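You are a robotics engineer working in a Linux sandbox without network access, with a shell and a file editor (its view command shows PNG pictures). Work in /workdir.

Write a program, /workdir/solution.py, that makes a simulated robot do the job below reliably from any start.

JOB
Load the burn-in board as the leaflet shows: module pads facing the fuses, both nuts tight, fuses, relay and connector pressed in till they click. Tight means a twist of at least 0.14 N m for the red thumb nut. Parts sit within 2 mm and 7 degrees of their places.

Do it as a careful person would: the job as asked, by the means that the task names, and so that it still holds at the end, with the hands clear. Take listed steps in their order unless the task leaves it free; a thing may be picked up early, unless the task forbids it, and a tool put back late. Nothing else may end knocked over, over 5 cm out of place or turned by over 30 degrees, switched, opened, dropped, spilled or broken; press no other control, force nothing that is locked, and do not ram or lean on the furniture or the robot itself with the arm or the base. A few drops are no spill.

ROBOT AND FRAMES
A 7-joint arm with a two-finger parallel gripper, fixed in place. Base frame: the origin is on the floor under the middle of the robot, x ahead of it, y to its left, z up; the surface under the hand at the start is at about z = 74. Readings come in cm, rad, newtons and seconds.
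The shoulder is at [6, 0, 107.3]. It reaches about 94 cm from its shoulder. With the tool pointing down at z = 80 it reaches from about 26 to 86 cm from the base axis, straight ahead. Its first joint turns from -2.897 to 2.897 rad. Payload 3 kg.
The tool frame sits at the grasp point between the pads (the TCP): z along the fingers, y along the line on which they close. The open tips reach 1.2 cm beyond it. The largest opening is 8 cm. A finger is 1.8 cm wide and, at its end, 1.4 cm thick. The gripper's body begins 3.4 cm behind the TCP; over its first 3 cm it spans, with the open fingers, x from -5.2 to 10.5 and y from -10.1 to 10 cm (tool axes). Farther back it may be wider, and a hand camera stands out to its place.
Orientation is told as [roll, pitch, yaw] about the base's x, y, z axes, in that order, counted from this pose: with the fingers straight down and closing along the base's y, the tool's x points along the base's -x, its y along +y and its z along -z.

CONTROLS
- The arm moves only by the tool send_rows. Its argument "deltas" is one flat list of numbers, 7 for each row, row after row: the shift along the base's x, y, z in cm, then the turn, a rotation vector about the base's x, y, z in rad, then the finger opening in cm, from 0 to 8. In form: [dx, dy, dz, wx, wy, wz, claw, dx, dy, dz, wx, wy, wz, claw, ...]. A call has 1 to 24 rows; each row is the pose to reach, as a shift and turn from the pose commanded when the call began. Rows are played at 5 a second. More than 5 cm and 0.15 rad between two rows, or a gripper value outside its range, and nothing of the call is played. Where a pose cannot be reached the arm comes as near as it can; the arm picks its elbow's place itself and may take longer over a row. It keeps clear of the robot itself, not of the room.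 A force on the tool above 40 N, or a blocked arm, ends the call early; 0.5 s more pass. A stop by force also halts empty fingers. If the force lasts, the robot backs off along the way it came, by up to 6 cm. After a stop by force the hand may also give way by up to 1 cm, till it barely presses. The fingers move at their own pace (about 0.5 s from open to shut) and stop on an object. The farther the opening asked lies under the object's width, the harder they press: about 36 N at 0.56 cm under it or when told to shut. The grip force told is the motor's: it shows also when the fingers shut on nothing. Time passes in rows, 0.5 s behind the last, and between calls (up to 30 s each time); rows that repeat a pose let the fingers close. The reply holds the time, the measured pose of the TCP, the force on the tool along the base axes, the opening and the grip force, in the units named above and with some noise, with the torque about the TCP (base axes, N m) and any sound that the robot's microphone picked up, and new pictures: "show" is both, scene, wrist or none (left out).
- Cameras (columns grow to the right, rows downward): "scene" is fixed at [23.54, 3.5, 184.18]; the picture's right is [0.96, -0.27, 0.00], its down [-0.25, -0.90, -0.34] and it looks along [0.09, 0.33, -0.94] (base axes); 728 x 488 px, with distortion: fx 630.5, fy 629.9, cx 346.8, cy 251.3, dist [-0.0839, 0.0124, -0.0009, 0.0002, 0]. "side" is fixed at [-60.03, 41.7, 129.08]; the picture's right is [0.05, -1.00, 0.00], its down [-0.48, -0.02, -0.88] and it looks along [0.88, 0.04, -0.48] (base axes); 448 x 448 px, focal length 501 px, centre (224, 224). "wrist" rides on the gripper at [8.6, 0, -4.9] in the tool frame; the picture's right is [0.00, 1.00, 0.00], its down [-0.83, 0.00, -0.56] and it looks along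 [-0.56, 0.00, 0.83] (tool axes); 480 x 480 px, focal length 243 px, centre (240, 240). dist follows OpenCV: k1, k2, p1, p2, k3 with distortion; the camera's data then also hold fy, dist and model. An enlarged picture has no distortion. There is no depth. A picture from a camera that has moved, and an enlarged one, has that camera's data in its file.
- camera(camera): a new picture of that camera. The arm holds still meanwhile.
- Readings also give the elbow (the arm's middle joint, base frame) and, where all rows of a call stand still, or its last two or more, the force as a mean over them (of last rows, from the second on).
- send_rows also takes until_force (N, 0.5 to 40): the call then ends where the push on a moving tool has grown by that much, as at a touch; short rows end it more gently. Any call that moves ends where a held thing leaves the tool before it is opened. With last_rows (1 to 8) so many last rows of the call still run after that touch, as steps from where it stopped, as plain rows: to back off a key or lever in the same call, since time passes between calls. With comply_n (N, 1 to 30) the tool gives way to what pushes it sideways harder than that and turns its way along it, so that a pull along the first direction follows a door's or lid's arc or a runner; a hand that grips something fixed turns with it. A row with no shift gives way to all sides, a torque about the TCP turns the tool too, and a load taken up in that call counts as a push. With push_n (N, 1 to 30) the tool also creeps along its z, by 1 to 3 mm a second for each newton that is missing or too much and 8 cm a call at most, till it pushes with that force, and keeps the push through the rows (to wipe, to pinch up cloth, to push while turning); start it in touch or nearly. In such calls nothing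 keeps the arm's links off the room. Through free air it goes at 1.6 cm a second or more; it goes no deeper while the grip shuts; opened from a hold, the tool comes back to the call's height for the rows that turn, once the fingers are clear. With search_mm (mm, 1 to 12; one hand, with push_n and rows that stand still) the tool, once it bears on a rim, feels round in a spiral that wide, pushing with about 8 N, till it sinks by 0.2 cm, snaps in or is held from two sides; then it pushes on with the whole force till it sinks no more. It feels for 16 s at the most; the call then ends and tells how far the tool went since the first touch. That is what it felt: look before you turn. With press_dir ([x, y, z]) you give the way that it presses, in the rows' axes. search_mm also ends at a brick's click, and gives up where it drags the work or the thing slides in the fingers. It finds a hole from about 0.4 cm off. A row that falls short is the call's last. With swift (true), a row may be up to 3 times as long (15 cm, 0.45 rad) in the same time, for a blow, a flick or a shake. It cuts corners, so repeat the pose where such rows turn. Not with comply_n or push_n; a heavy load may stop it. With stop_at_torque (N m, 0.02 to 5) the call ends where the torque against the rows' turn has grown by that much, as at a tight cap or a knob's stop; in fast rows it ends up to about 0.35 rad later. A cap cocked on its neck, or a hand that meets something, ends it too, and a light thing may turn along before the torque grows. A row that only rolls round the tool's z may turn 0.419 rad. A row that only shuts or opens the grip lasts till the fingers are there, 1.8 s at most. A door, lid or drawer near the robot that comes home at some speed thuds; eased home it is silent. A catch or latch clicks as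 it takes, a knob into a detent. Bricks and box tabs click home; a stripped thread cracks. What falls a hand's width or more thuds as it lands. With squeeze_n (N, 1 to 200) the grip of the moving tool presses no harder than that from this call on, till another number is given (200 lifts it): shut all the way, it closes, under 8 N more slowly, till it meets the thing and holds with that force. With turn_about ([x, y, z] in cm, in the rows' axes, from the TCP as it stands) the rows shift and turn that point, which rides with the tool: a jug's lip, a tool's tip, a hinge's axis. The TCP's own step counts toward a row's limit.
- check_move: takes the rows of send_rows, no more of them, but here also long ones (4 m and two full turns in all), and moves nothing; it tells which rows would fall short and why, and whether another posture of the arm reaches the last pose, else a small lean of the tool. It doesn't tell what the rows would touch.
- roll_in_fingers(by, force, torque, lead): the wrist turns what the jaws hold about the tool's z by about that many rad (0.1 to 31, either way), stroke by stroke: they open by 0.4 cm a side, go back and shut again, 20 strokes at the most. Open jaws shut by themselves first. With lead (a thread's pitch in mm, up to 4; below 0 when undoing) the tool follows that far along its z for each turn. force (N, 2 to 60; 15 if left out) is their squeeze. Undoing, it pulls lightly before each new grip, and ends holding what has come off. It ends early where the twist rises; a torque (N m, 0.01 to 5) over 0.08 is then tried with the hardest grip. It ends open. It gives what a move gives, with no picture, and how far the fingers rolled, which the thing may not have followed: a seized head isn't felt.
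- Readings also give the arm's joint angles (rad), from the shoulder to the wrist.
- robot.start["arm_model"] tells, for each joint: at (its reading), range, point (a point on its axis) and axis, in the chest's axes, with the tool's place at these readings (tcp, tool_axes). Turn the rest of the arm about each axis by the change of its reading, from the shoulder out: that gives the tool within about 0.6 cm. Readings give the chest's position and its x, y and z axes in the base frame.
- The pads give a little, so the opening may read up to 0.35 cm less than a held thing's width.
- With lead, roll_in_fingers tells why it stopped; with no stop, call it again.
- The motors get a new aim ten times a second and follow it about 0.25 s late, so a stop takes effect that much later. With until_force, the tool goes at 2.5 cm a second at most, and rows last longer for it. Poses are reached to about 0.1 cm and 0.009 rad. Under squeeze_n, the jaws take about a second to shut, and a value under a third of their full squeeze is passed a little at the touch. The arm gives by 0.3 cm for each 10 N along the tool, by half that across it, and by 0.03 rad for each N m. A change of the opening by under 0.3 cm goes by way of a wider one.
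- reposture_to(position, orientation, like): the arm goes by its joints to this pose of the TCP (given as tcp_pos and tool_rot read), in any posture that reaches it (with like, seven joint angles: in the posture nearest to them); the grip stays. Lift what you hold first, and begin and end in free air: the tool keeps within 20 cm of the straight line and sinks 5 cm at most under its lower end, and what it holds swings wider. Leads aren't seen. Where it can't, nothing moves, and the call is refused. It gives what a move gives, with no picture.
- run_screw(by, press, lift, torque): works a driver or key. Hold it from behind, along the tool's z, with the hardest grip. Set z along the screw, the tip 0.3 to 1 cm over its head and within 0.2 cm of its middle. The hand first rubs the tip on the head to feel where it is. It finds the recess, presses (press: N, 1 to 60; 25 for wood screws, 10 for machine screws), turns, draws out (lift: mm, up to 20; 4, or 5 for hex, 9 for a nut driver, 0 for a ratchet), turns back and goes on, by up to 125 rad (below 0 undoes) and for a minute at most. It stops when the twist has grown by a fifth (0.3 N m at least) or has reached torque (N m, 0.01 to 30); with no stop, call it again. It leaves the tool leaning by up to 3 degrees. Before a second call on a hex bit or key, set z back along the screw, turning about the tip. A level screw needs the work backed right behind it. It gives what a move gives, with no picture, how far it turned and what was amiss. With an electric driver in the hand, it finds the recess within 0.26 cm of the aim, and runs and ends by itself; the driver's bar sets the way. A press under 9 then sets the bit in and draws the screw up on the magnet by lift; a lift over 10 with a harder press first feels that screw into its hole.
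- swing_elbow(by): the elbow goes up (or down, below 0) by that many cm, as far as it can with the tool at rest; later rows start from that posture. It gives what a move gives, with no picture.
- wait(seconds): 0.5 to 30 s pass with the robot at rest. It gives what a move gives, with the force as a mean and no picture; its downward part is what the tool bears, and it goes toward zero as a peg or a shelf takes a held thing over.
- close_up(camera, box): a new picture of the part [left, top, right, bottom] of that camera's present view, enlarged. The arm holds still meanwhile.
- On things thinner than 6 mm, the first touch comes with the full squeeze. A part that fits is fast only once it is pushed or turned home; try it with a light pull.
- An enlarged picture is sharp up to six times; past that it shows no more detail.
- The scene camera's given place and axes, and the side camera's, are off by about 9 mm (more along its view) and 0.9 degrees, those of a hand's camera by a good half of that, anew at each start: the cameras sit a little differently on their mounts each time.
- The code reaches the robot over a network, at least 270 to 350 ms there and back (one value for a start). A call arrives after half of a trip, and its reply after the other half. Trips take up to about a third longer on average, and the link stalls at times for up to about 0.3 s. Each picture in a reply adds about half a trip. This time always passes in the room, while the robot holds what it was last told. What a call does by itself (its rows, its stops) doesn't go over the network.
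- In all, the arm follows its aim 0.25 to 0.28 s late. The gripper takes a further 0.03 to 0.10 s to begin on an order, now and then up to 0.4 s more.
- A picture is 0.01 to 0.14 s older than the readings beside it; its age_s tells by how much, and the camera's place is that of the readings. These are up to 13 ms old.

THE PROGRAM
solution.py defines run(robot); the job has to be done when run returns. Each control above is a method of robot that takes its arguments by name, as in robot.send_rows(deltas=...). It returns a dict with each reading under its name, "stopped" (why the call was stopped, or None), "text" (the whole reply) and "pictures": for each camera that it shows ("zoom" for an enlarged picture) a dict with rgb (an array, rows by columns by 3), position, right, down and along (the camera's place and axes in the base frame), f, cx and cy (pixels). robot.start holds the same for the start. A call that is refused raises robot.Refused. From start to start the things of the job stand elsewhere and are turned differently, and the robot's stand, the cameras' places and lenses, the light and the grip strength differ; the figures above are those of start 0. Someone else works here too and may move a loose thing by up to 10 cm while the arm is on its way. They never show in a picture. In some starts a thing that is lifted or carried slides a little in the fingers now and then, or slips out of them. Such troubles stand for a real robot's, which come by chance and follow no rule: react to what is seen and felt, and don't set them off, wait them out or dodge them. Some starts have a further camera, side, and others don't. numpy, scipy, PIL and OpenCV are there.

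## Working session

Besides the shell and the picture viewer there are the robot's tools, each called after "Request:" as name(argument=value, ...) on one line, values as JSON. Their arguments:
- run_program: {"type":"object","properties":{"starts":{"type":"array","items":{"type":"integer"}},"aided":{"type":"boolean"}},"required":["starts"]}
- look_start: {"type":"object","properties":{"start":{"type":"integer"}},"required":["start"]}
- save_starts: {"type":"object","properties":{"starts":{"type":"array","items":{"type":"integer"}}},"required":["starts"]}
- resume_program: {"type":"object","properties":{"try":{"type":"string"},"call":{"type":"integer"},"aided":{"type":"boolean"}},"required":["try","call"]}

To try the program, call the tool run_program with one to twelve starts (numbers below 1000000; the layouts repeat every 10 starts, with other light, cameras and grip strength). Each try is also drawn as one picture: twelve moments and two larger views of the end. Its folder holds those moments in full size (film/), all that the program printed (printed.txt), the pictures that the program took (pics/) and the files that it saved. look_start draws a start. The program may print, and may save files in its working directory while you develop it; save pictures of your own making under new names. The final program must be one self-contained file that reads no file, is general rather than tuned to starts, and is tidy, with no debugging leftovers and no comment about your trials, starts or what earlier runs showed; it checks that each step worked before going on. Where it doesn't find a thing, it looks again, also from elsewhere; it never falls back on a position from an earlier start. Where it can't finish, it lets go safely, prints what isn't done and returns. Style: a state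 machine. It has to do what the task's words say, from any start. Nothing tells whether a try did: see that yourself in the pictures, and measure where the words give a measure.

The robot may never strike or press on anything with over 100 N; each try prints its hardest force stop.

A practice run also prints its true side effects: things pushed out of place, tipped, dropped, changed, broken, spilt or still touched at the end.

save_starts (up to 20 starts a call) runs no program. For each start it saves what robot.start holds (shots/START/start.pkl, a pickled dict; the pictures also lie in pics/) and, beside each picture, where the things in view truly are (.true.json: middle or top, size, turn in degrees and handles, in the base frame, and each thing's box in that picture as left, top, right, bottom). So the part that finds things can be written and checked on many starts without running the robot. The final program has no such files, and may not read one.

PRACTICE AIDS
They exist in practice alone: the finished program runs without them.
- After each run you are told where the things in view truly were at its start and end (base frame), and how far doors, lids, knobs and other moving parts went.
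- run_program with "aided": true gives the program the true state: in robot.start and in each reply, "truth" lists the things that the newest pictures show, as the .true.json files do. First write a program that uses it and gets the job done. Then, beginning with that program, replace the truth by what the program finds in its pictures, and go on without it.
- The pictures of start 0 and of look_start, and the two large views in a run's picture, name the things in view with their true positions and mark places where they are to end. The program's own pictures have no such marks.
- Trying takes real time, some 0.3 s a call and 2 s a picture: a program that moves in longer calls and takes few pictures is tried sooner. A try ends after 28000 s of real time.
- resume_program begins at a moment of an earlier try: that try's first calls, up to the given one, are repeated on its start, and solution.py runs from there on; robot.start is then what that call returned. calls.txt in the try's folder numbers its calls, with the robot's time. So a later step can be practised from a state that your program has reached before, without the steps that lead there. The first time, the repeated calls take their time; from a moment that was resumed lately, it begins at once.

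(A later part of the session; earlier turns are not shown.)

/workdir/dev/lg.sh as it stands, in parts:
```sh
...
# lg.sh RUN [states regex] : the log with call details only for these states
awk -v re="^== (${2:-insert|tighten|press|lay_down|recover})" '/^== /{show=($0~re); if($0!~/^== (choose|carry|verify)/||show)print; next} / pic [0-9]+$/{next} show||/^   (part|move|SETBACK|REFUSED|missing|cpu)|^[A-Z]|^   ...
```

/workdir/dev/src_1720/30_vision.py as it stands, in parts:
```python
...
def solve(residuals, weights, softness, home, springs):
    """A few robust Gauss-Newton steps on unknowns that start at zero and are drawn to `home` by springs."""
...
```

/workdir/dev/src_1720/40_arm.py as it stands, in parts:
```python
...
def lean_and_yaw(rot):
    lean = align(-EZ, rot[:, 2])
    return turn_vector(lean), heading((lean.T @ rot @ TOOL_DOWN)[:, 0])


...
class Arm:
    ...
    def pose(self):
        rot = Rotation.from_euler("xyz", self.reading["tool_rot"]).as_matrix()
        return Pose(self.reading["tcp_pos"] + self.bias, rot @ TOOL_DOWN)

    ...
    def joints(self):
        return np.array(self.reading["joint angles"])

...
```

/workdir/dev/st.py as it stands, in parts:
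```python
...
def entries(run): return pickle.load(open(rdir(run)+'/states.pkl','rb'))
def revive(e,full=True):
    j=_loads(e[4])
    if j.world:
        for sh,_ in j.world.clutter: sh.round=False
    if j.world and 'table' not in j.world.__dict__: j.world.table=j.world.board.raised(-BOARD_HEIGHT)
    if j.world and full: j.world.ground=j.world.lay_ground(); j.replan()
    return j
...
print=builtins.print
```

```bash
cd /workdir; cat src/40_arm*; sed -n 1,140p src/45_plan*
```

```text
# ----------------------------------------------------------------------------------------- arm

TOOL_DOWN, DOWNWARD = np.diag([-1.0, 1.0, -1.0]), [0, 0, -1]
CAMERA = Pose((8.6, 0, -4.96), np.array([(0, 1, 0), (-0.8268, 0, -0.5625), (-0.5625, 0, 0.8268)]).T)
CAMERA_FOCAL, CAMERA_SIZE = 242.6, 480
ROW_SHIFT, ROW_TURN, ROW_ROLL, ROWS_A_CALL = 4.5, 0.14, 0.41, 20
TWIST_MIDDLE = 0.785  # the middle of the last joint's range, as a yaw counted from the arm's own heading


def tool_rotation(yaw, lean=(0, 0, 0)):
    return turn(lean) @ turn(EZ * yaw) @ TOOL_DOWN


def lean_and_yaw(rot):
    lean = align(-EZ, rot[:, 2])
    return turn_vector(lean), heading((lean.T @ rot @ TOOL_DOWN)[:, 0])


def nearest_turn(angle, near):
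    return near + (angle - near + np.pi) % (2 * np.pi) - np.pi


class Waypoint(namedtuple("Waypoint", "pos lean yaw")):
    """A tool pose whose yaw keeps count of whole turns, so that the last joint stays in its range."""

    def at_least(self, z):
        return self._replace(pos=np.r_[self.pos[:2], max(self.pos[2], z)])


def rows_through(waypoints):
    """Poses a row apart along straight lines between waypoints, with a pause at each."""
    poses = []
    for start, end in zip(waypoints, waypoints[1:]):
        shift, lean, yaw = (b - a for a, b in zip(start, end))
        count = int(np.ceil(max(np.linalg.norm(shift) / ROW_SHIFT, (np.linalg.norm(lean) + abs(yaw)) / ROW_TURN) - 1e-3))
        poses += [Pose(start.pos + shift * t, tool_rotation(start.yaw + yaw * t, start.lean + lean * t))
                  for t in np.minimum(np.arange(1, count + 2) / max(count, 1), 1)] if count else []
    return poses


class Kinematics:
    """The arm's joints, to tell beforehand whether and how a pose can be reached."""

    def __init__(self, start):
        model = start["arm_model"]
        chest = Pose(start["chest position"], np.array(start["chest axes"]).T)
        self.zero, self.limits = np.array(model["at"]), np.array(model["range"])
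        self.points, self.axes = chest @ model["point"], unit(np.array(model["axis"]) @ chest.rot.T)
        self.tool = chest @ Pose(model["tcp"], np.array(model["tool_axes"]).T)
        self.shoulder = self.points[0]

    def forward(self, joints):
        """The tool's pose, and a point on and the direction of each joint's axis."""
        moved, points, axes = Pose(), [], []
        for angle, point, axis in zip(joints - self.zero, self.points, self.axes):
            points.append(moved @ point)
            axes.append(moved.rot @ axis)
            rot = turn(axis * angle)
            moved = moved @ Pose(point - rot @ point, rot)
        return moved @ self.tool, np.array(points), np.array(axes)

    def azimuth(self, point):
        return heading(point - self.shoulder)

    def distance(self, point):
        return float(np.linalg.norm((point - self.shoulder)[:2]))

    def solve(self, pose):
        """Joint angles for a pose, clear of the limits and in the arm's usual posture; or None."""
        azimuth = self.azimuth(pose.pos - 20 * pose.rot[:, 2])
        twist = nearest_turn(lean_and_yaw(pose.rot)[1] - azimuth, TWIST_MIDDLE)
        low, high = self.limits[:, 0] + 0.1, self.limits[:, 1] - 0.1
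        low[[2, 4]], high[[2, 4]] = (-0.6, -1.4), (0.6, 1.4)
        joints = np.clip([azimuth, 0.5, 0, 2.0, 0, 0.6, -twist], low, high)
        weight = np.array([1, 1, 1, 30, 30, 30])
        for _ in range(25):
            tool, points, axes = self.forward(joints)
            error = tool.step_to(pose) * weight
            if np.linalg.norm(error) < 0.05:
                return joints
            ease = np.array([1, 1, 0.3, 1, 1, 1, 1]) * np.where((joints <= low) | (joints >= high), 0.05, 1)
            slopes = np.c_[np.cross(axes, tool.pos - points), axes].T * weight[:, None] * ease
            step = ease * (slopes.T @ np.linalg.solve(slopes @ slopes.T + 2 * np.eye(6), error))
            joints = np.clip(joints + step / max(1, np.abs(step).max() / 0.4), low, high)
        return None


class Arm:
    """Moves and pictures, in absolute poses."""

    def __init__(self, robot):
        self.robot = robot
        self.reading = robot.start
        self.kinematics = Kinematics(robot.start)
        self.mount, self.gain = Pose(), 1.0
        self.bias, self.biases = np.zeros(3), []
        self.aim = self.pose
        self.opening = min(self.width, 8.0)
        self.snapped = False  # whether a catch has been heard to take

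    @property
    def pose(self):
        rot = Rotation.from_euler("xyz", self.reading["tool_rot"]).as_matrix()
        return Pose(self.reading["tcp_pos"] + self.bias, rot @ TOOL_DOWN)

    @property
    def joints(self):
        return np.array(self.reading["joint angles"])

    @property
    def width(self):
        return self.reading["width"]

    @property
    def force(self):
        return np.array(self.reading.get("mean force", self.reading["ft_force"]))

    @property
    def twist(self):
        return self.reading["ft_torque"][2]

    def call(self, control, **arguments):
        """Run a control that leaves the tool at a place of its own choosing."""
        self.reading = getattr(self.robot, control)(**arguments)
        self.aim = self.pose
        self.snapped |= any(sound in str(self.reading.get("heard")) for sound in ("snap", "click"))
        return self.reading

    def play(self, poses, **options):
        """Send poses as rows; gives the reason for a stop, or None."""
        while poses:
            rows, poses = poses[:ROWS_A_CALL], poses[ROWS_A_CALL:]
            deltas = [float(value) for pose in rows for value in (*self.aim.step_to(pose), self.opening)]
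            stopped = self.call("send_rows", deltas=deltas, **options)["stopped"]
            if stopped and "left the tool" in stopped and self.opening > 0:
                # The part was let go on purpose, so the move goes on from the nearest row.
                gaps = [np.linalg.norm(self.aim.step_to(pose) * (1, 1, 1, 30, 30, 30)) for pose in rows]
                poses = rows[np.argmin(gaps):] + poses
            elif stopped:
                return stopped
            elif "push_n" not in options:
                self.aim = rows[-1]
        return None

    def line(self, goal, pace=ROW_SHIFT, **options):
        """Go straight from the commanded pose to a goal, by `pace` cm a row."""
        step = self.aim.step_to(goal)
        count = int(max(np.linalg.norm(step[:3]) / pace, np.linalg.norm(step[3:]) / ROW_TURN)) + 1
        return self.play([self.aim.nudged(step * row / count) for row in range(1, count + 1)], **options)

    def shift(self, height, pace=ROW_SHIFT, **options):
        return self.line(self.aim.raised(height), pace, **options)

    def through(self, waypoints):
        """Go through free air by way of waypoints."""
        stopped = self.play(rows_through(waypoints))
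        lag = self.aim.step_to(self.pose)
        self.aim = self.aim.nudged(lag * (0.3 if np.linalg.norm(lag[:3]) < 1 else 1))
        return stopped

    def waypoint(self, pose, joints):
        """A pose as a waypoint, with the yaw on the turn that these joint angles give it."""
        lean, yaw = lean_and_yaw(pose.rot)
        return Waypoint(pose.pos, lean, nearest_turn(yaw, self.kinematics.azimuth(pose.pos) - joints[6]))

    def reposture(self):
        """Take the usual posture, if the arm finds a way to it; gives the reason for a stop, or None."""
        joints, reading = self.kinematics.solve(self.pose), self.reading
        if joints is not None:
            with suppress(self.robot.Refused):
                return self.call("reposture_to", position=list(reading["tcp_pos"]), orientation=list(reading["tool_rot"]),
                                 like=joints.tolist())["stopped"]
        return None

    def settle(self, goal, tolerance, tries=4):
        """Work off the joints' stiction until the tool stands over the goal."""
        for _ in range(tries):
            error = self.pose.step_to(goal)
            twisted = np.linalg.norm(error[3:]) > 0.009
            if np.linalg.norm(error[:2]) < tolerance and abs(error[2]) < 3 * tolerance and not twisted:
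                break
            self.play([self.aim.nudged(error * np.repeat([0.7, 0.7 * twisted], 3))])

    def roll(self, angle, opening, shift=None, pace=ROW_ROLL, **options):
        """Shift, set the fingers and then turn the tool about the vertical; gives the reason for a stop, or None."""
        rows = [] if shift is None else [(*shift, 0, 0, 0, self.opening)]
        shift = np.zeros(3) if shift is None else shift
        rows += [(*shift, 0, 0, yaw, opening) for yaw in np.linspace(0, angle, int(abs(angle) / pace) + 2)]
        start, self.opening = self.aim, opening
        if not self.call("send_rows", deltas=[float(value) for row in rows for value in row], **options)["stopped"]:
            self.aim = start.nudged(np.array(rows[-1][:6]))
        return self.reading["stopped"]

    def grip(self, opening, **options):
        self.opening = float(np.clip(opening, 0, 8))
        return self.play([self.aim], **options)

    def bear_down(self, force, **options):
        """Push straight down with a force for a while."""
        return self.play([self.aim] * 5, push_n=force, press_dir=DOWNWARD, **options)

    def look(self, point=None, half=None):
        """A picture from the hand, enlarged to show `half` cm to each side of a point."""
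        if point is None:
            picture = self.robot.camera(camera="wrist")["pictures"]["wrist"]
        else:
            local = (self.pose @ CAMERA @ self.mount).inv @ point
            scale = CAMERA_FOCAL / max(local[2], 3.0)
            size = np.clip(half * scale, CAMERA_SIZE / 12, CAMERA_SIZE / 2)
            middle = np.clip(CAMERA_SIZE / 2 + local[:2] * scale, size, CAMERA_SIZE - size)
            corners = [float(value) for value in (*(middle - size), *(middle + size))]
            picture = self.robot.close_up(camera="wrist", box=corners)["pictures"]["zoom"]
        view = View(picture, self.mount, self.gain)
        view.tool = view.told @ CAMERA.inv
        view.blockers = [(fingers(self.width), view.tool)]
        # The tool's reading is a little off from the camera's, by which all things are placed.
        self.biases.append(view.tool.pos - self.reading["tcp_pos"])
        self.bias = np.median(self.biases, axis=0)
        return view


# ------------------------------------------------------------------------------------ planning

PLAY = 0.7  # how much wider than a part the fingers open
MAX_LEAN = 62 * DEG
STAGING_MIDDLE, STAGING_HALF = (0, -3), (48, 14)  # the part of the table to lay things down on
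HAND = np.concatenate([
    Shape(box("", 0, 0, 4.0, 20.4, -5.0, -3.4), box("", 0, 0, 6.4, 20.6, -10, -5.0), box("", -4.4, 0, 2.4, 7, -8.4, -4.5),
          box("", 6, 0, 7, 3, -10, -8), rod("", 0, 0, 10, -26, -10)).surface(1.0),
    CAMERA @ Shape(box("", 0, 0.58, 2.5, 2.75, -3.6, -0.9)).surface(0.7)])
WRIST = unit(Shape(box("", 0, 0, 2, 2, -1, 1)).surface(0.5)) * 7

# Ways to bear on a hold: the room kept round the fingers, their shift along the tool's x, and a cost.
STANCES = [(margin, shift, extra + 0.6 * abs(shift))
           for margin, extra in ((0.35, 0), (0.15, 1), (0.1, 2.5)) for shift in (0, 0.3, -0.3, 0.6, -0.6, 0.9, -0.9)]

# The tool's pose in the part's frame, what it bears on, and where the part is to go.
Move = namedtuple("Move", "grasp hold target cost")


@lru_cache(maxsize=None)
def finger_points(*widths):
    return np.concatenate([fingers(width).surface(0.3) for width in widths])


@lru_cache(maxsize=32)
def approaches(holds):
    """All the pairs of a hold and a tool orientation, in the part's frame, that closes on it."""
    pairs = [(hold, turn(hold.axis * angle) @ np.c_[hold.across, closing, np.cross(hold.across, closing)])
             for hold in holds for closing in (hold.axis, -hold.axis) for angle in np.arange(0, 360, 3) * DEG]
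    return [hold for hold, _ in pairs], np.array([rot for _, rot in pairs])


def hand_margin(finger_margin):
    return 0.8 if finger_margin > 0.1 else 0.3


def weakness(hold, grasp):
    """A cost for the pads bearing on too little of the part."""
    cover = hold.cover(grasp)
    if hold.strip:
        return np.inf if cover < 0.55 else 0
    return np.inf if cover * hold.area < 0.08 else max(0.35 / (cover * hold.area) - 0.5, 0)


class Planner:
    """Chooses grasps, viewpoints and routes that the arm reaches and that touch nothing."""

    def __init__(self, kinematics, terrain):
        self.kinematics, self.terrain = kinematics, terrain
        self.solved = {}

    def joints(self, tool):
        """The joint angles that reach a tool pose with the wrist clear of everything, or None."""
        key = (*np.round(tool.pos / 1.5), *np.round(tool.rot[:, 1:].ravel() * 30))
        if key not in self.solved:
            joints = self.kinematics.solve(tool)
            if joints is not None and self.terrain.intrusion(WRIST + self.kinematics.forward(joints)[1][4], 2) > 0:
                joints = None
            self.solved[key] = joints
        return self.solved[key]

    def reaches(self, tool):
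        """Whether the arm can come straight down to a pose."""
        return all(self.joints(tool.raised(height)) is not None for height in (0, 4.5, 9))

    def headroom(self, tool, margin, cargo=()):
        """How far the hand, at any opening, and what it carries stay over the things below."""
        points = np.concatenate([HAND, finger_points(0, 3, 6, 8)[::3], np.reshape(cargo, (-1, 3))])
        return -self.terrain.intrusion(tool @ points, margin)

    def vantage(self, point, poses):
        """The first of some poses that is free and in reach, swung about a point as far as needed."""
        axis = unit(np.cross(point - self.kinematics.shoulder, EZ)) * np.sign(self.kinematics.distance(point) - 45)
        for yaw in (0, 0.7, -0.7, 1.5, -1.5, 2.3, -2.3, np.pi):
            for lean in (0, 10, 20, 30, 42):
                for pose in poses:
                    pose = pose.swung(turn(axis * lean * DEG) @ turn(EZ * yaw), point)
                    if self.headroom(pose, 0.8) > 1.5 and self.joints(pose) is not None:
                        return pose
        return None

    def backed_off(self, kind, hold, grasp, pose, margin):
        """A grasp drawn up along the pads till the hand is clear with the part at a pose."""
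        tool = pose @ grasp
        lift = max(self.terrain.intrusion(tool @ finger_points(hold.width, hold.width + PLAY), margin) + kind.clearance,
                   self.terrain.intrusion(tool @ HAND, hand_margin(margin)) + 0.4, 0)
        up = pose.rot[2] - grasp.rot[:, 1] * (pose.rot[2] @ grasp.rot[:, 1])
        return grasp.shifted(up * lift / (up @ up))

    def astride(self, kind, pose):
        """Whether a hollow round part stands astride a ridge, where it may be caught."""
        points = pose @ kind.shape.surface(0.2)
        sunk = points[self.terrain.intrusions(points, 0.1) > 0.1, :2] if kind.round and tilt(pose.rot) < 0.4 else []
        return any(np.linalg.norm(a - b) > 1.35 for a, b in product(sunk, sunk))

    def options(self, holds, pose, targets, facing, max_lean):
        """(cost, approach, target, stance) numbers for a move, cheapest first, before any check for room."""
        holds, rots = approaches(holds)
        ups = np.array([target.rot[2] for target, _ in targets])
        shoulder = self.kinematics.shoulder
        homeward = np.array([unit((shoulder - target.pos) * (1, 1, 0)) @ target.rot for target, _ in targets])
        pick = np.arccos(np.clip(-rots[:, :, 2] @ pose.rot[2], -1, 1))[:, None]
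        place = np.arccos(np.clip(-rots[:, :, 2] @ ups.T, -1, 1))
        averted = np.linalg.norm(facing) - rots[:, :, 0] @ (facing @ pose.rot)
        costs = (np.array([hold.cost for hold in holds]) + 0.15 * averted)[:, None]
        costs = costs + pick + 1.3 * place + 0.1 * (1 - rots[:, :, 0] @ homeward.T) + [cost for _, cost in targets]
        costs[(pick > MAX_LEAN) | (place > max_lean)] = np.inf
        costs = costs[..., None] + [stance[2] for stance in STANCES]
        order = np.flatnonzero(np.isfinite(costs))
        order = order[np.argsort(costs.flat[order])]
        return zip(costs.flat[order], *np.unravel_index(order, costs.shape))

    def plan(self, kind, holds, pose, targets, facing, max_lean=MAX_LEAN, sway=0.0):
        """The best move of a part to one of some (pose, cost) targets, or None.

        `facing` is the direction in which the tool's x had best point at the pick; the longer, the more that counts.
        """
        options = self.options(holds, pose, targets, facing, max_lean)
        holds, rots = approaches(holds)
        best, picks = None, {}
        for cost, approach, number, stance in options:
            limit = best.cost - 0.05 if best else np.inf
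            if cost >= limit:
                break
            hold, target = holds[approach], targets[number][0]
            if (approach, stance) not in picks:
                picks[approach, stance] = self.pick(kind, hold, rots[approach], pose, *STANCES[stance][:2])
            grasp, weak = picks[approach, stance]
            if cost + weak >= limit:
                continue
            pointing = (target @ grasp).rot[:, 2]
            ease = np.clip(angle_between(pointing, -EZ) - 30 * DEG, 0, sway)
            if ease:
                target = kind.swayed(target, turn(unit(np.cross(pointing, -EZ)) * ease))
            grasp = self.backed_off(kind, hold, grasp, target, 0.15)
            cost += weakness(hold, grasp)
            if cost < limit and self.reaches(target @ grasp):
                least = self.backed_off(kind, hold, grasp, pose, min(STANCES[stance][0], 0.15))
```

```bash
cd /workdir; cat dev/hook.py; cat dev/st.py; sed -n 140,260p src/45_plan*
```

```text
import pickle,time,io,base64,traceback,builtins,zlib
_G={id(o):(n,) for n,o in list(globals().items()) if isinstance(o,(Shape,Kind))}
for _i,_k in enumerate(KINDS):
    _G[id(_k)]=('K',_i); _G[id(_k.shape)]=('KS',_i)
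    for _j,_h in enumerate(_k.holds): _G[id(_h)]=('H',_i,_j)
for _i,_s in enumerate(STEPS): _G[id(_s)]=('S',_i)
def _back(t):
    return KINDS[t[1]] if t[0]=='K' else KINDS[t[1]].shape if t[0]=='KS' else KINDS[t[1]].holds[t[2]] if t[0]=='H' else STEPS[t[1]] if t[0]=='S' else globals()[t[0]]
class _P(pickle.Pickler):
    def persistent_id(s,o):
        if isinstance(o,type) and globals().get(o.__name__) is o: return (o.__name__,)
        if isinstance(o,(Terrain,Planner)) or o is _S.get('robot',0): return ('_NONE',)
        return _G.get(id(o))
    def reducer_override(s,o):
        if isinstance(o,tuple) and hasattr(o,'_fields'): return type(o),tuple(o)
        if type(o).__name__ in('Pose','Part','World','Arm','Job','Kinematics','Shape','Move','Hold') and not isinstance(o,type):
            d=dict(o.__dict__)
            if isinstance(o,Arm): d['reading']={k:v for k,v in d['reading'].items() if k not in('pictures','arm_model')}
            return object.__new__,(type(o),),d
        return NotImplemented
class _U(pickle.Unpickler):
    def persistent_load(s,t): return _back(t)
_NONE=None; _S={'n':0,'pics':0,'bad':0}; _LOG=[]; _ST=[]
def _dumps(o):
    b=io.BytesIO(); _P(b,4).dump(o); return b.getvalue()
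def _loads(b): return _U(io.BytesIO(b)).load()
def log(*a): _LOG.append(' '.join(str(x) for x in a))
def print(*a): log('   >',*a); builtins.print(*[str(x)[-300:] for x in a])
class _Robot:
    def __init__(s,r): s._r=r; s.start=r.start; s.Refused=r.Refused
    def __getattr__(s,name):
        def f(**k):
            job=_S.get('job'); opts={a:(np.round(b,2).tolist() if not isinstance(b,str) else b) for a,b in k.items() if a not in('deltas','box','camera')}
            try: r=getattr(s._r,name)(**k)
            except s._r.Refused as e:
                log('   REFUSED',name,opts,e); raise
            _S['n']+=1
            if name in('camera','close_up'):
                _S['pics']+=1; _ST.append(('pic',_S['n'],_S['pics'],_S.get('state'),_dumps(job))); log(f"   {_S['n']} pic {_S['pics']}")
            elif 'tcp_pos' in r and job:
                B=job.world.board if job.world else Pose(); d=np.reshape(k.get('deltas',[0]*7),(-1,7))
                extra={a:b for a,b in r.items() if a not in('stopped','clock','tcp_pos','tool_rot','ft_force','ft_torque','width','finger_force','joint angles','elbow','chest position','chest axes','text','pictures','mean force','truth') and not a.startswith(('joints allow','stopped in','stops so far'))}
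                log(f"   {_S['n']} t{r['clock']:.0f}",name if name!='send_rows' else f"r{len(d)} {(d[-1,:3]@B.rot).round(2).tolist()}"+(f' yaw {d[-1,5]:.1f}' if abs(d[-1,5])>.2 else ''),opts or '','->',('err '+str(((r['tcp_pos']+job.arm.bias-job.seated.pos)@B.rot).round(2).tolist()) if _S['state'] in('insert','press') and job.held is not None else (B.inv@(r['tcp_pos']+job.arm.bias)).round(2).tolist()),'F',(np.array(r.get('mean force',r['ft_force']))@B.rot).round(1).tolist(),'w',r['width'],*(('Tz',r['ft_torque'][2],'q7',r['joint angles'][6]) if _S['state'] in('run_down','tighten','reach_nut') else ('T',r['ft_torque']) if _S['state']=='work_loose' else ()),*(('Q',np.round(r['joint angles'],1).tolist()) if name in('swing_elbow','reposture_to') or abs(r['joint angles'][2])>.75 else ()),(r['stopped'] or '').replace('the force on the tool changed by as much as was asked','TOUCH')[:150].split('; the commanded')[0],extra or '')
            return r
        return f
def _wrap(name):
    f=getattr(Job,name)
    def g(self):
        _S['state']=name; _S['shares']=[]; _ST.append(('state',_S['n'],_S['pics'],name,_dumps(self))); t=time.process_time()
        log(f"== {name} @{_S['n']} {self.slot.name if self.slot else ''} w{time.time()-_S['t0']:.0f}")
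        if STOP(self,name): return None
        try: return f(self)
        except Exception as e:
            if not isinstance(e,Setback): log(traceback.format_exc())
            log('   SETBACK',e); _S['bad']+=1; k=self.slot.name if self.slot else ''; _S[k]=_S.get(k,0)+1; raise
        finally:
            B=self.world.board if self.world else Pose(); p=self.part
            if p and name in('inspect','verify'): p.snap=''
            if name in('inspect','verify','carry','lay_down','swing_upright') and p: log('   part',(B.inv@p.middle).round(2).tolist(),'tilt',round(tilt(p.pose.rot)/DEG,1),'share',round(getattr(p,'share',0),2),getattr(p,'snap',''),*(('board',round(getattr(self.world,'share',0),2),((B.pos-self.world.table.pos)@B.rot)[:2].round(2)) if name!='inspect' else ()))
            if name=='inspect' and self.move:
                m=self.move; log('   move',self.onward.__name__,'cost',round(m.cost,2),'lean',[round(angle_between((q@m.grasp).rot[:,2],-EZ)/DEG) for q in (p.pose,m.target)],'area',round(m.hold.cover(m.grasp)*m.hold.area,2),'tool',(B.inv@p.pose@m.grasp).pos.round(2).tolist(),(B.inv@m.target@m.grasp).pos.round(2).tolist())
            if name=='survey': log('   missing',[k.name for k in KINDS if self.world.missing(k)],'mount',Pose().step_to(self.arm.mount).round(4),'board',B.pos.round(2),round(heading(B.rot[:,0])/DEG,2),'bias',self.arm.bias.round(3))
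            if time.process_time()-t>4: log('   cpu',round(time.process_time()-t,1))
    g.__name__=name; setattr(Job,name,g)
def GIVEUP(job,name,each=2,early=4,total=9):
    k=job.slot.name if job.slot else ''
    if name=='choose' and (getattr(job.slot,'clicks',0) or k in('hood 6','module 6')) and _S.get(k,0)>=each: job.done.setdefault(k,None); k=='module 6' and job.done.setdefault('hood 6',None)
    return _S.get(k,0)>=early or _S['bad']>=total
def STOP(job,name): return False
RESUME=None
def PREP(job): pass
_STATES='find_board calibrate survey look_nearby choose inspect pick work_loose lay_down swing_upright carry follow_board insert start_nut reach_nut run_down tighten leave_nut press press_on_top verify recover put_back review look_at_slot finish nudge check_nut'.split()
def run(robot):
    for n in _STATES:
        if hasattr(Job,n): _wrap(n)
    rob=_S['robot']=_Robot(robot); t0=_S['t0']=time.time()
    if RESUME:
        _S['n'],name,b=RESUME; job=_loads(zlib.decompress(base64.b64decode(b))); job.arm.robot=rob
        if job.world and 'table' not in job.world.__dict__: job.world.table=job.world.board.raised(-BOARD_HEIGHT)
        if job.world: job.world.ground=job.world.lay_ground(); job.replan(job.part if job.held is not None else None)
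        state=getattr(job,name)
    else: job=Job(rob); state=job.find_board
    _S['job']=job
    try:
        state=PREP(job) or state; job.run(state)
    except Exception: log(traceback.format_exc()); print(traceback.format_exc()[-1200:])
    print('real',round(time.time()-t0),'sim',job.arm.reading['clock'],'calls',_S['n'],'pics',_S['pics'],'done',len(job.done))
    open('log.txt','w').write('\n'.join(_LOG)+'\n'); pickle.dump(_ST,open('states.pkl','wb'))
_fit,_many=fit,fit_from_many
def fit(views,shape,*a,**k):
    r=_fit(views,shape,*a,**k); j=_S.get('job')
    if j and j.world and shape in(BOARD,COVERED_BOARD): j.world.share=r[1]
    elif j and j.part and shape is j.part.kind.shape: _S['shares'].append(r[1]); j.part.share=max(_S['shares'])
    return r
_S['shares']=[]
_lih,_lan=World.locate_in_hand,Job.look_at_nut
def _a(s,part,view,*a):
    old=part.pose; _S['shares']=[]; r=_lih(s,part,view,*a); ax=view.tool.rot.T
    part.snap=f"{(ax@(part.middle-old@part.kind.shape.middle)).round(2)} {(ax@old.step_to(part.pose)[3:]).round(3)}"; return r
def _b(s,nut): _lan(s,nut); log('   gap',round(s.gap(nut),3))
World.locate_in_hand,Job.look_at_nut=_a,_b
from common import *
import json
from PIL import Image
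exec(open('/workdir/dev/hook.py').read(),globals())
def rdir(run): return glob.glob(f'/workdir/runs/{run}*')[0]
def entries(run): return pickle.load(open(rdir(run)+'/states.pkl','rb'))
def revive(e,full=True):
    j=_loads(e[4])
    if j.world:
        for sh,_ in j.world.clutter: sh.round=False
    if j.world and 'table' not in j.world.__dict__: j.world.table=j.world.board.raised(-BOARD_HEIGHT)
    if j.world and full: j.world.ground=j.world.lay_ground(); j.replan()
    return j
def state(run,call,name=None): return revive([e for e in entries(run) if e[0]=='state' and e[1]==call and name in(None,e[3])][0])
def pics(run,names=None,full=False):
    """(entry, job, view) for each picture"""
    F=[f for f in sorted(glob.glob(rdir(run)+'/pics/*.json')) if '/000_' not in f and 'true' not in f]; E=[e for e in entries(run) if e[0]=='pic']
    for e,f in zip(E,F[len(F)-len(E):]):
        if names and e[3] not in names: continue
        j=revive(e,full); d=json.load(open(f)); d['rgb']=np.array(Image.open(f[:-5]+'.png').convert('RGB'))
        v=View(d,j.arm.mount,j.arm.gain); v.tool=v.told@CAMERA.inv; v.blockers=[(fingers(j.arm.width),v.tool)]; yield e,j,v
print=builtins.print
                least = self.backed_off(kind, hold, grasp, pose, min(STANCES[stance][0], 0.15))
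                if least.step_to(grasp)[:3] @ pose.rot[2] > -0.02:
                    best = Move(grasp, hold, target, cost)
        return best

    def pick(self, kind, hold, rot, pose, margin, shift):
        """The deepest grasp from one direction on a part where it lies, and a cost for its weakness."""
        grasp = self.backed_off(kind, hold, Pose(hold.aim + rot @ (shift, 0, PAD / 2 - TIP), rot), pose, margin)
        weak = weakness(hold, grasp)
        return grasp, weak if weak < np.inf and self.reaches(pose @ grasp) else np.inf

    def pinching(self, kind, pose, seat):
        """The move that takes a flat fuse by its top end, to be set in once it is swung upright; or None."""
        grasp = min((same @ PINCH for same in kind.symmetries), key=lambda grasp: (pose @ grasp).rot[2, 2])
        tool, hold = pose @ grasp, kind.holds[0]
        if angle_between(tool.rot[:, 2], -EZ) > 0.2 or not self.reaches(tool):
            return None
        if np.linalg.norm(self.backed_off(kind, hold, grasp, pose, 0.2).pos - grasp.pos) > 0.08:
            return None
        swung = align(grasp.rot[:, 2], -EZ) @ grasp.rot
        return Move(grasp, hold, min((seat @ same for same in kind.symmetries),
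                                     key=lambda target: target.rot @ swung[:, 0] @ seat.rot[:, 1]), 0)

    def spots(self):
        """A few places on the table, roomy and in easy reach, to lay a part down on."""
        table, step = self.terrain.table, 5
        room = cv2.distanceTransform(np.uint8(self.terrain.heights < 0.05), cv2.DIST_L2, 3)[::step, ::step]
        flat = np.moveaxis(np.indices(room.shape), 0, -1) * step * Terrain.CELL + Terrain.CORNER
        points = table @ np.dstack([flat, np.zeros(room.shape)])
        reach = np.linalg.norm((points - self.kinematics.shoulder)[..., :2], axis=-1)
        merit = np.minimum(room * Terrain.CELL, 5.5) - 0.08 * np.abs(reach - 50) - 0.01 * np.abs(flat[..., 0])
        merit[(np.abs(flat - STAGING_MIDDLE) > STAGING_HALF).any(-1) | (room * Terrain.CELL < 3)] = -np.inf
        spots = []
        while len(spots) < 3 and merit.max() > -np.inf:
            best = np.unravel_index(merit.argmax(), merit.shape)
            spots.append(points[best])
            merit[np.linalg.norm(flat - flat[best], axis=-1) < 12] = -np.inf
        return spots

    def staging(self, kind, pose, facing):
        """A move that rests a part as usual in the open, or else lays it so that this can follow."""
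        table, spots = self.terrain.table, self.spots()
        holds = kind.holds + kind.spare_holds + (() if kind.round and abs(pose.rot[2, 2]) > 0.9 else kind.rough_holds(pose))
        for rest in kind.rests[:1] + sorted(kind.rests[1:], key=tilt):
            for spot in spots:
                # A lying part is best taken with its top away from the robot, and a fuse the other way round.
                top = unit((spot - self.kinematics.shoulder) * (1, 1, 0)) * (-1 if kind in FUSES.values() else 1)
                staged = [kind.resting(table.rot @ turn(EZ * yaw) @ rest, spot) for yaw in kind.yaws(rest, 30 * DEG)]
                targets = [(place @ same, (1 - place.rot[:, 2] @ top) * (1 if kind in FUSES.values() else 3))
                           for place in staged for same in kind.symmetries]
                move = self.plan(kind, holds, pose, targets, facing, sway=kind.sway)
                if move:
                    return move
        return None

    def slides(self, kind, pose, way):
        """(merit, length) for the pushes one way that a part can follow; the merit is the level room at their end."""
        terrain, middle = self.terrain, pose @ kind.shape.middle
        points = middle + 0.8 * (pose @ kind.points - middle)
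        caught = max(terrain.intrusion(points, 0), 0)
        ring = np.array([turn(EZ * yaw)[0] for yaw in np.arange(0, 360, 15) * DEG])
        under = np.concatenate([ring * kind.shape.radius * share for share in (0.3, 0.8)])
        around = np.concatenate([ring * (kind.shape.radius + room) for room in (0, 0.7, 1.4, 2.1)])
        for length in np.arange(0.5, 12, 0.5):
            end = terrain.floor(middle + way * length)
            if terrain.intrusion(points + way * length, 0) > caught + 0.2:
                break
            if length > 1 and (terrain.table.inv @ end)[1] > TABLE_FRONT + 5:
                uneven = np.mean(np.abs(terrain.intrusions(end + under, 0)) > 0.15)
                yield np.mean(terrain.intrusions(end + around, 0) < 0.15) - uneven - 0.03 * length, length

    def skimming(self, tool):
        """How far the shut fingers have to rise from a pose to be clear."""
        return max(self.terrain.intrusion(tool @ finger_points(0), 0.1) + 0.12,
                   self.terrain.intrusion(tool @ HAND, 0.4) + 0.4, 0)

    def push_starts(self, kind, pose, way):
        """(cost, pose) for the shut fingers behind a part, and how far over that they would still catch it."""
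        points, middle = pose @ kind.points, pose @ kind.shape.middle
        low, top = (points[:, 2].min() + middle[2]) / 2 - 0.2, points[:, 2].max()
        for quarter, askew, lean in product(range(4), (0, 0.4, -0.4), (0, 0.35, -0.35)):
            rot = tool_rotation(heading(way) + quarter * np.pi / 2 + askew) @ turn(EY * lean)
            tips = finger_points(0) @ rot.T
            tips = tips[tips[:, 2] < tips[:, 2].min() + top - low]
            back = ((middle - points) @ way).max() + 0.3 + (tips @ way).max()
            for aside in (0, 0.3, -0.3, 0.6, -0.6):
                start = Pose(np.r_[middle[:2], low - tips[:, 2].min()] - way * back + np.cross(EZ, way) * aside, rot)
                slack = top - 0.25 - low - 0.8 * abs(lean)
                if self.skimming(start) < slack:
                    yield 0.2 * (abs(askew) + abs(aside) + abs(lean)), start, slack

    def nudging(self, kind, pose):
        """The shut fingers' poses before and after a push that brings a part toward the open; or None."""
        ways = [turn(EZ * yaw) @ self.terrain.table.rot[:, 0] for yaw in np.arange(0, 360, 15) * DEG]
        best, stroke = -np.inf, None
        slides = [(sorted(self.slides(kind, pose, way), reverse=True), way) for way in ways]
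        for ends, way in sorted((slide for slide in slides if slide[0]), key=lambda slide: -slide[0][0][0]):
            for cost, start, slack in self.push_starts(kind, pose, way) if ends[0][0] > best + 0.05 else ():
                lifts = [self.skimming(start.shifted(way * run)) for run in np.arange(0, 12.5, 0.5)]
                for merit, length in ends:
                    lift = max(lifts[:int(2 * length) + 2])
                    poses = start.raised(lift), start.raised(lift).shifted(way * (length + 0.3))
                    if lift < slack and merit - cost - 0.2 * lift > best and all(map(self.reaches, poses)):
                        best, stroke = merit - cost - 0.2 * lift, poses
        return stroke

    def route(self, start, goal, cargo):
        """Waypoints between two: up as far as needed, across clear of the leaflet and the arm's base, and down."""
        table, shoulder, found = self.terrain.table, self.kinematics.shoulder, []
        middle = Waypoint(*((a + b) / 2 for a, b in zip(start, goal)))
        depth = (table.inv @ middle.pos)[1]
        least = min(40, np.linalg.norm(start.pos - goal.pos))
        for shift in {0, np.clip(depth + 2, 0, 12), np.clip(depth + 12, 0, 25)}:
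            via = middle.pos - shift * table.rot[:, 1]
            via += unit((via - shoulder) * (1, 1, 0)) * max(least - self.kinematics.distance(via), 0)
            path = [start, goal] if np.allclose(via, middle.pos) else [start, middle._replace(pos=via), goal]
            needed = [(pose.pos[2], 1.2 - self.headroom(pose, 2, cargo)) for pose in rows_through(path)]
            cruise = max((z + lift for z, lift in needed if lift > 0), default=0)
            path = [start, *(point.at_least(cruise) for point in path), goal]
            found.append((len(rows_through(path)), shift, path))
        return min(found)[2]
```

```bash
cd /workdir; sed -n '/DROP at .10.8/,$p' runs/047_start618/log.txt | grep -v " pic [0-9]*$" | sed "s/{'push_n': \([0-9]*\), 'press_dir': \[[^]]*\]/P\1/; s/\[0.0, 0.0, 0.0\]//; s/, /,/g; s/stopped in row//; s/{'until_force': \([0-9]*\)}/u\1/; s/  */ /g; s/out of reach,approached as far as the arm can/OOR/; s/(1 is at the shoulder)//" | grep -E "^==|SETBACK|move|part |OOR|Q " | cut -c1-190 | head -120
```

```text
 SETBACK the part has slipped out of the fingers
 part [24.18,-17.77,-0.71] tilt 0.0 share 0.95 board 0.49 [-0.02 0.15]
 > nut 2: the part has slipped out of the fingers
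== recover @433 nut 2 w856
== look_at_slot @434 nut 2 w858
== look_nearby @436 nut 2 w861
== choose @439 nut 2 w867
== inspect @439 nut 2 w867
 part [14.78,2.96,-0.31] tilt 90.0 share 0.87 
 move lay_down cost 0.8 lean [15,15] area 0.39 tool [14.87,2.96,0.88] [-39.79,-17.39,0.88]
== pick @443 nut 2 w876
== lay_down @450 nut 2 w888
 part [-39.87,-17.29,-0.3] tilt 90.1 share 0.87 board 0.82 [-0.04 0.14]
== choose @457 nut 2 w905
== inspect @457 nut 2 w905
 part [-39.88,-17.31,-0.31] tilt 90.0 share 0.83 
 move lay_down cost 4.9 lean [51,30] area 0.41 tool [-40.48,-16.96,0.57] [-39.2,-16.96,0.27]
== pick @461 nut 2 w912
== lay_down @468 nut 2 w921
 469 t786 r20 [1.11,-0.15,0.54] yaw 0.9 -> [-39.28,-17.0,2.99] F [-0.6,0.3,0.0] w 2.05 Q [0.7,0.7,0.8,2.4,0.1,0.2,-1.6] 
 470 t788 r2 [0.0,0.0,-0.15] -> [-39.35,-17.11,2.85] F [0.4,-0.2,-0.2] w 2.05 Q [0.7,0.7,0.8,2.4,0.1,0.2,-1.6] 
 471 t790 r5 [0.03,0.08,-2.07] u3 -> [-39.33,-17.0,0.72] F [0.6,-0.6,0.1] w 2.05 Q [0.8,0.8,0.8,2.3,0.1,0.2,-1.6] 
 472 t791 r1 [0.0,-0.03,0.04] -> [-39.31,-16.97,0.83] F [1.6,1.1,-0.3] w 2.05 Q [0.8,0.8,0.8,2.3,0.1,0.2,-1.6] 
 473 t793 r16 [0.0,0.0,-1.5] u2 -> [-39.38,-17.02,0.22] F [0.4,0.1,-0.1] w 2.05 Q [0.8,0.8,0.8,2.3,0.1,0.2,-1.6] 9: TOUCH 
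 474 t795 r1 -> [-39.29,-16.95,0.21] F [-0.0,0.3,-0.3] w 2.94 Q [0.8,0.8,0.8,2.3,0.1,0.2,-1.6] 
 475 t797 r5 [0.0,0.0,5.5] -> [-39.36,-17.31,5.73] F [-0.0,0.8,-0.3] w 2.94 Q [0.7,0.6,0.9,2.4,0.1,0.2,-1.6] 
 part [-39.91,-17.34,-0.62] tilt 9.2 share 0.83 board 0.82 [-0.04 0.14]
== choose @475 nut 2 w938
== inspect @475 nut 2 w938
 476 t799 swing_elbow {'by': 20} -> [-39.4,-17.28,5.78] F [-0.2,0.2,-0.2] w 2.94 Q [1.3,0.4,0.3,2.3,1.0,0.5,-2.2] {'OOR': 'row 1'}
 part [-39.78,-17.45,-0.71] tilt 0.0 share 0.94 
 move carry cost 0.0 lean [0,0] area 0.58 tool [-39.78,-17.45,-0.02] [10.8,2.8,5.67]
== pick @480 nut 2 w943
== carry @487 nut 2 w951
 part [10.86,2.78,7.67] tilt 0.2 share 0.91 [-0.01 -0.01 0.01] [ 0. 0.002 -0. ] board 0.78 [-0.05 0.16]
== insert @490 nut 2 w959
== start_nut @493 nut 2 w968
== check_nut @496 nut 2 w978
== choose @497 nut 2 w985
== inspect @497 nut 2 w985
 498 t831 swing_elbow {'by': 20} -> [10.74,2.63,8.5] F [-0.4,0.9,0.1] w 2.97 Q [1.2,0.4,-0.6,2.3,0.4,0.5,-0.5] {'OOR': 'row 1'}
 501 t835 swing_elbow {'by': 20} -> [12.01,9.84,15.63] F [-0.0,0.3,0.2] w 7.97 Q [1.0,0.4,-0.4,2.0,0.2,0.8,-0.1] {'OOR': 'row 1'}
 part [10.82,2.71,4.98] tilt 180.0 share 0.98 
 move lay_down cost 3.21 lean [57,30] area 0.54 tool [11.25,2.45,5.89] [-39.86,-18.25,0.27]
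== pick @503 nut 2 w995
== lay_down @511 nut 2 w1007
 512 t859 r20 [-41.9,-16.84,1.1] yaw 1.2 -> [-21.84,-11.08,9.12] F [0.5,0.5,-0.8] w 2.05 Q [2.8,0.6,-1.2,2.6,2.3,0.4,-3.6] {'OOR': "row 17 (row 17: the arm would meet the robot's body; short
 513 t860 r8 [-9.31,-3.74,-6.15] yaw 0.3 -> [-21.83,-11.07,9.12] F [0.6,0.7,-0.4] w 2.05 Q [2.8,0.6,-1.2,2.6,2.3,0.4,-3.6] {'OOR': "row 1 (row 1: the arm would meet the robot's body; short b
 514 t862 swing_elbow {'by': 20} -> [-21.83,-11.07,9.12] F [-0.5,-0.4,0.3] w 2.05 Q [2.8,0.6,-1.2,2.6,2.3,0.4,-3.6] {'OOR': 'row 1'}
 515 t863 r2 [0.0,0.0,5.64] -> [-21.94,-11.08,13.68] F [0.1,-0.7,0.3] w 2.05 Q [2.9,0.4,-1.3,2.6,2.2,0.2,-3.7] {'OOR': 'row 2 (row 2: joint 1,7 at its end ; short by 1.0 cm and 0.0 rad)'}
 REFUSED reposture_to {'position': [15.69,43.99,89.14],'orientation': [-0.57,0.17,3.14],'like': [1.46,0.11,-0.07,2.86,0.09,-0.42,-1.89]} it found no way there; nothing moved
 516 t865 r9 [-18.03,-7.19,-11.94] yaw 0.6 -> [-25.2,-12.26,11.57] F [0.6,-0.1,0.5] w 2.05 Q [2.8,0.5,-1.1,2.5,2.2,0.1,-3.6] {'OOR': "row 2 (row 2: the arm would meet the robot's body; short
 517 t866 swing_elbow {'by': 20} -> [-25.2,-12.25,11.57] F [0.0,-0.1,0.2] w 2.05 Q [2.8,0.5,-1.1,2.5,2.2,0.1,-3.6] {'OOR': 'row 1'}
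 518 t867 r1 [0.0,0.0,1.82] -> [-25.22,-12.41,13.34] F [0.4,-0.2,0.5] w 2.05 Q [2.8,0.4,-1.1,2.5,2.2,0.1,-3.6] 
 REFUSED reposture_to {'position': [12.43,45.39,88.8],'orientation': [-0.51,0.26,-3.04],'like': [1.79,0.14,-0.18,2.8,0.49,-0.37,-2.21]} it found no way there; nothing moved
 519 t868 r8 [-14.66,-6.01,-10.57] yaw 0.5 -> [-26.48,-12.97,12.32] F [0.6,-1.4,0.8] w 2.05 Q [2.8,0.4,-1.0,2.5,2.2,0.0,-3.6] {'OOR': "row 1 (row 1: the arm would meet the robot's body; shor
 SETBACK the arm fell short
 part [10.82,2.71,4.98] tilt 180.0 share 0.98 board 0.79 [-0.04 0.16]
== recover @519 nut 2 w1023
 520 t871 r9 [0.0,0.0,2.5] u6 -> [-26.64,-12.96,14.74] F [-0.2,0.1,0.7] w 2.05 Q [2.8,0.3,-1.0,2.5,2.1,-0.1,-3.6] 
== put_back @520 nut 2 w1026
 521 t872 r1 -> [-26.66,-12.93,14.7] F [-0.0,-0.3,0.3] w 2.05 Q [2.8,0.3,-1.0,2.5,2.1,-0.1,-3.6] 
 522 t876 r17 [37.75,15.35,-5.92] yaw -1.1 -> [11.22,2.37,9.08] F [1.7,-0.6,-0.4] w 2.05 Q [1.3,0.7,-1.0,2.3,1.7,1.5,-2.6] 
 523 t878 r6 [0.05,0.01,-2.68] u3 -> [11.3,2.51,7.08] F [-0.1,-1.1,1.1] w 2.05 Q [1.3,0.8,-1.0,2.2,1.7,1.5,-2.6] 6: TOUCH 
 524 t880 r1 -> [11.17,2.51,7.08] F [0.1,-0.2,0.0] w 2.86 Q [1.3,0.8,-1.0,2.2,1.7,1.5,-2.6] 
 525 t882 r5 [0.0,0.0,5.5] -> [11.21,2.39,12.68] F [0.1,0.5,0.1] w 2.86 Q [1.4,0.6,-1.1,2.3,1.6,1.5,-2.6] 
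== look_nearby @525 nut 2 w1038
 526 t883 swing_elbow {'by': 20} -> [11.25,2.39,12.69] F [0.7,0.4,0.5] w 2.86 Q [0.9,0.4,-0.5,2.3,1.4,1.2,-2.6] {'OOR': 'row 1'}
== choose @529 nut 2 w1043
== inspect @529 nut 2 w1043
 part [10.81,2.74,4.98] tilt 0.0 share 0.97 
 move carry cost 0.0 lean [0,0] area 0.58 tool [10.81,2.74,5.67] [10.8,2.8,5.67]
== pick @533 nut 2 w1048
== carry @542 nut 2 w1064
 part [11.06,3.03,7.77] tilt 0.2 share 0.91 [-0.01 -0.01 -0.01] [-0. -0.005 0. ] board 0.75 [-0.02 0.12]
== insert @545 nut 2 w1068
== start_nut @550 nut 2 w1081
== check_nut @553 nut 2 w1086
== choose @554 nut 2 w1088
== inspect @554 nut 2 w1088
 part [10.75,2.73,4.98] tilt 180.0 share 0.94 
 move lay_down cost 3.21 lean [57,30] area 0.54 tool [11.19,2.48,5.89] [-39.87,-18.33,0.27]
== pick @558 nut 2 w1096
== lay_down @564 nut 2 w1111
 565 t947 r20 [-41.77,-16.96,1.1] yaw 1.2 -> [-21.98,-10.94,9.06] F [0.1,-0.8,-0.6] w 2.06 Q [2.8,0.6,-1.2,2.6,2.3,0.4,-3.6] {'OOR': "row 17 (row 17: the arm would meet the robot's body; sho
 566 t948 r8 [-9.28,-3.77,-6.21] yaw 0.3 -> [-21.95,-10.93,9.05] F [-0.4,0.4,0.4] w 2.06 Q [2.8,0.6,-1.2,2.6,2.3,0.4,-3.6] {'OOR': "row 1 (row 1: the arm would meet the robot's body; short b
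 567 t949 swing_elbow {'by': 20} -> [-21.95,-10.93,9.05] F [0.2,0.5,-0.5] w 2.06 Q [2.8,0.6,-1.2,2.6,2.3,0.4,-3.6] {'OOR': 'row 1'}
 568 t951 r2 [0.0,0.0,5.71] -> [-22.1,-10.92,13.68] F [-0.1,-0.8,0.5] w 2.06 Q [2.9,0.4,-1.3,2.6,2.2,0.2,-3.6] {'OOR': 'row 2 (row 2: joint 1,7 at its end ; short by 0.8 cm and 0.0 rad)'}
 REFUSED reposture_to {'position': [15.72,44.21,89.15],'orientation': [-0.58,0.17,3.13],'like': [1.47,0.11,-0.07,2.86,0.1,-0.43,-1.89]} it found no way there; nothing moved
 569 t952 r9 [-17.92,-7.33,-12.1] yaw 0.6 -> [-25.34,-12.1,11.66] F [0.1,0.4,-0.4] w 2.06 Q [2.8,0.5,-1.1,2.5,2.2,0.1,-3.6] {'OOR': "row 2 (row 2: the arm would meet the robot's body; short 
 570 t954 swing_elbow {'by': 20} -> [-25.32,-12.12,11.69] F [0.5,0.5,0.7] w 2.06 Q [2.8,0.5,-1.1,2.5,2.2,0.1,-3.6] {'OOR': 'row 1'}
 571 t955 r1 [0.0,0.0,1.69] -> [-25.33,-12.28,13.4] F [-1.3,0.3,0.6] w 2.06 Q [2.8,0.4,-1.1,2.5,2.1,0.1,-3.6] 
 REFUSED reposture_to {'position': [12.49,45.56,88.87],'orientation': [-0.51,0.26,-3.04],'like': [1.79,0.14,-0.19,2.8,0.49,-0.37,-2.21]} it found no way there; nothing moved
 572 t956 r8 [-14.55,-6.14,-10.72] yaw 0.5 -> [-26.74,-12.83,12.44] F [0.3,0.5,0.6] w 2.06 Q [2.8,0.5,-1.1,2.5,2.2,0.1,-3.6] {'OOR': "row 1 (row 1: the arm would meet the robot's body; short
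 SETBACK the arm fell short
 part [10.75,2.73,4.98] tilt 180.0 share 0.94 board 0.77 [0.02 0.12]
== recover @572 nut 2 w1126
 573 t959 r9 [0.0,0.0,2.5] u6 -> [-26.65,-12.81,14.68] F [-0.9,-0.2,-0.1] w 2.06 Q [2.8,0.3,-1.1,2.5,2.0,-0.0,-3.6] 
== put_back @573 nut 2 w1129
 574 t960 r1 -> [-26.64,-12.81,14.69] F [-0.3,-0.2,-0.2] w 2.06 Q [2.8,0.3,-1.1,2.5,2.0,-0.0,-3.6] 
 575 t964 r17 [37.8,15.29,-6.13] yaw -1.1 -> [10.98,2.39,8.57] F [-0.1,0.4,0.4] w 2.06 Q [1.3,0.7,-1.0,2.3,1.7,1.5,-2.6] 
 576 t966 r5 [0.08,0.07,-2.26] u3 -> [11.07,2.5,6.42] F [0.6,0.8,-0.2] w 2.06 Q [1.3,0.8,-1.0,2.3,1.8,1.5,-2.6] 
 577 t968 r16 [0.0,0.0,-1.5] u2 -> [11.17,2.48,5.84] F [-0.1,0.6,0.3] w 2.06 Q [1.3,0.8,-0.9,2.2,1.8,1.5,-2.6] 8: TOUCH 
 578 t970 r1 -> [11.17,2.48,5.84] F [0.0,-0.0,0.2] w 2.95 Q [1.3,0.8,-0.9,2.2,1.8,1.5,-2.6] 
 579 t972 r5 [0.0,0.0,5.5] -> [11.36,2.72,11.28] F [-0.3,-0.6,-0.5] w 2.95 Q [1.3,0.7,-1.0,2.3,1.7,1.5,-2.6] 
== look_nearby @579 nut 2 w1157
 580 t974 swing_elbow {'by': 20} -> [11.27,2.73,11.27] F [-0.6,0.1,0.0] w 2.95 Q [0.9,0.4,-0.5,2.3,1.5,1.2,-2.6] {'OOR': 'row 1'}
== choose @583 nut 2 w1163
== inspect @583 nut 2 w1164
 part [10.87,2.69,4.98] tilt 0.0 share 0.95 
 move carry cost 0.0 lean [0,0] area 0.58 tool [10.87,2.69,5.67] [10.8,2.8,5.67]
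== pick @587 nut 2 w1170
== carry @595 nut 2 w1188
 part [10.72,2.85,7.68] tilt 0.3 share 0.88 [-0.03 -0.01 -0.03] [-0. -0.006 -0. ] board 0.76 [-0.01 0.1 ]
== insert @598 nut 2 w1195
== start_nut @601 nut 2 w1211
 SETBACK the nut is not seen on its stud
== recover @604 nut 2 w1218
== look_at_slot @606 nut 2 w1221
== check_nut @608 nut 2 w1224
```

```bash
cd /workdir/dev; cat > t86.py <<'E'
from st import *
import sys
run,lo,hi=sys.argv[1],int(sys.argv[2]),int(sys.argv[3])
first=True
for e in entries(run):
    if lo<=e[1]<=hi and e[0]=='state':
        j=revive(e,False); a=j.arm; k=a.kinematics
        if first: print(k.limits.round(2).tolist()); first=False
        s=k.solve(a.pose); l,y=lean_and_yaw(a.pose.rot)
        print(e[1],e[3],a.joints.round(2).tolist(),'pos',a.pose.pos.round(0),'lean',l.round(2),'nominal',None if s is None else s.round(2).tolist())
E
PYTHONPATH=. python3 t86.py 047_start127 159 215; grep -h "reposture_to" ../runs/04[0-7]*/log.txt | cut -c1-60 | awk '{print $1=="REFUSED"?"ref":"ok"}' | sort | uniq -c; grep -c "fell short" ../runs/04[0-7]*/log.txt | grep -v ":0"; grep -c "out of reach.*short by" ../runs/0[34]*/log.txt | grep -v ":0"
```

```text
     33 ok
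      6 ref
../runs/047_start127/log.txt:16
../runs/047_start618/log.txt:6
../runs/038_start52/log.txt:1
../runs/047_start127/log.txt:31
../runs/047_start618/log.txt:15Traceback (most recent call last):
  File "/workdir/dev/t86.py", line 1, in <module>
    from st import *
  File "/workdir/dev/st.py", line 1, in <module>
    from common import *
  File "/workdir/dev/common.py", line 1, in <module>
    import sys,pickle,glob,numpy as np,cv2
ModuleNotFoundError: No module named 'cv2'
```

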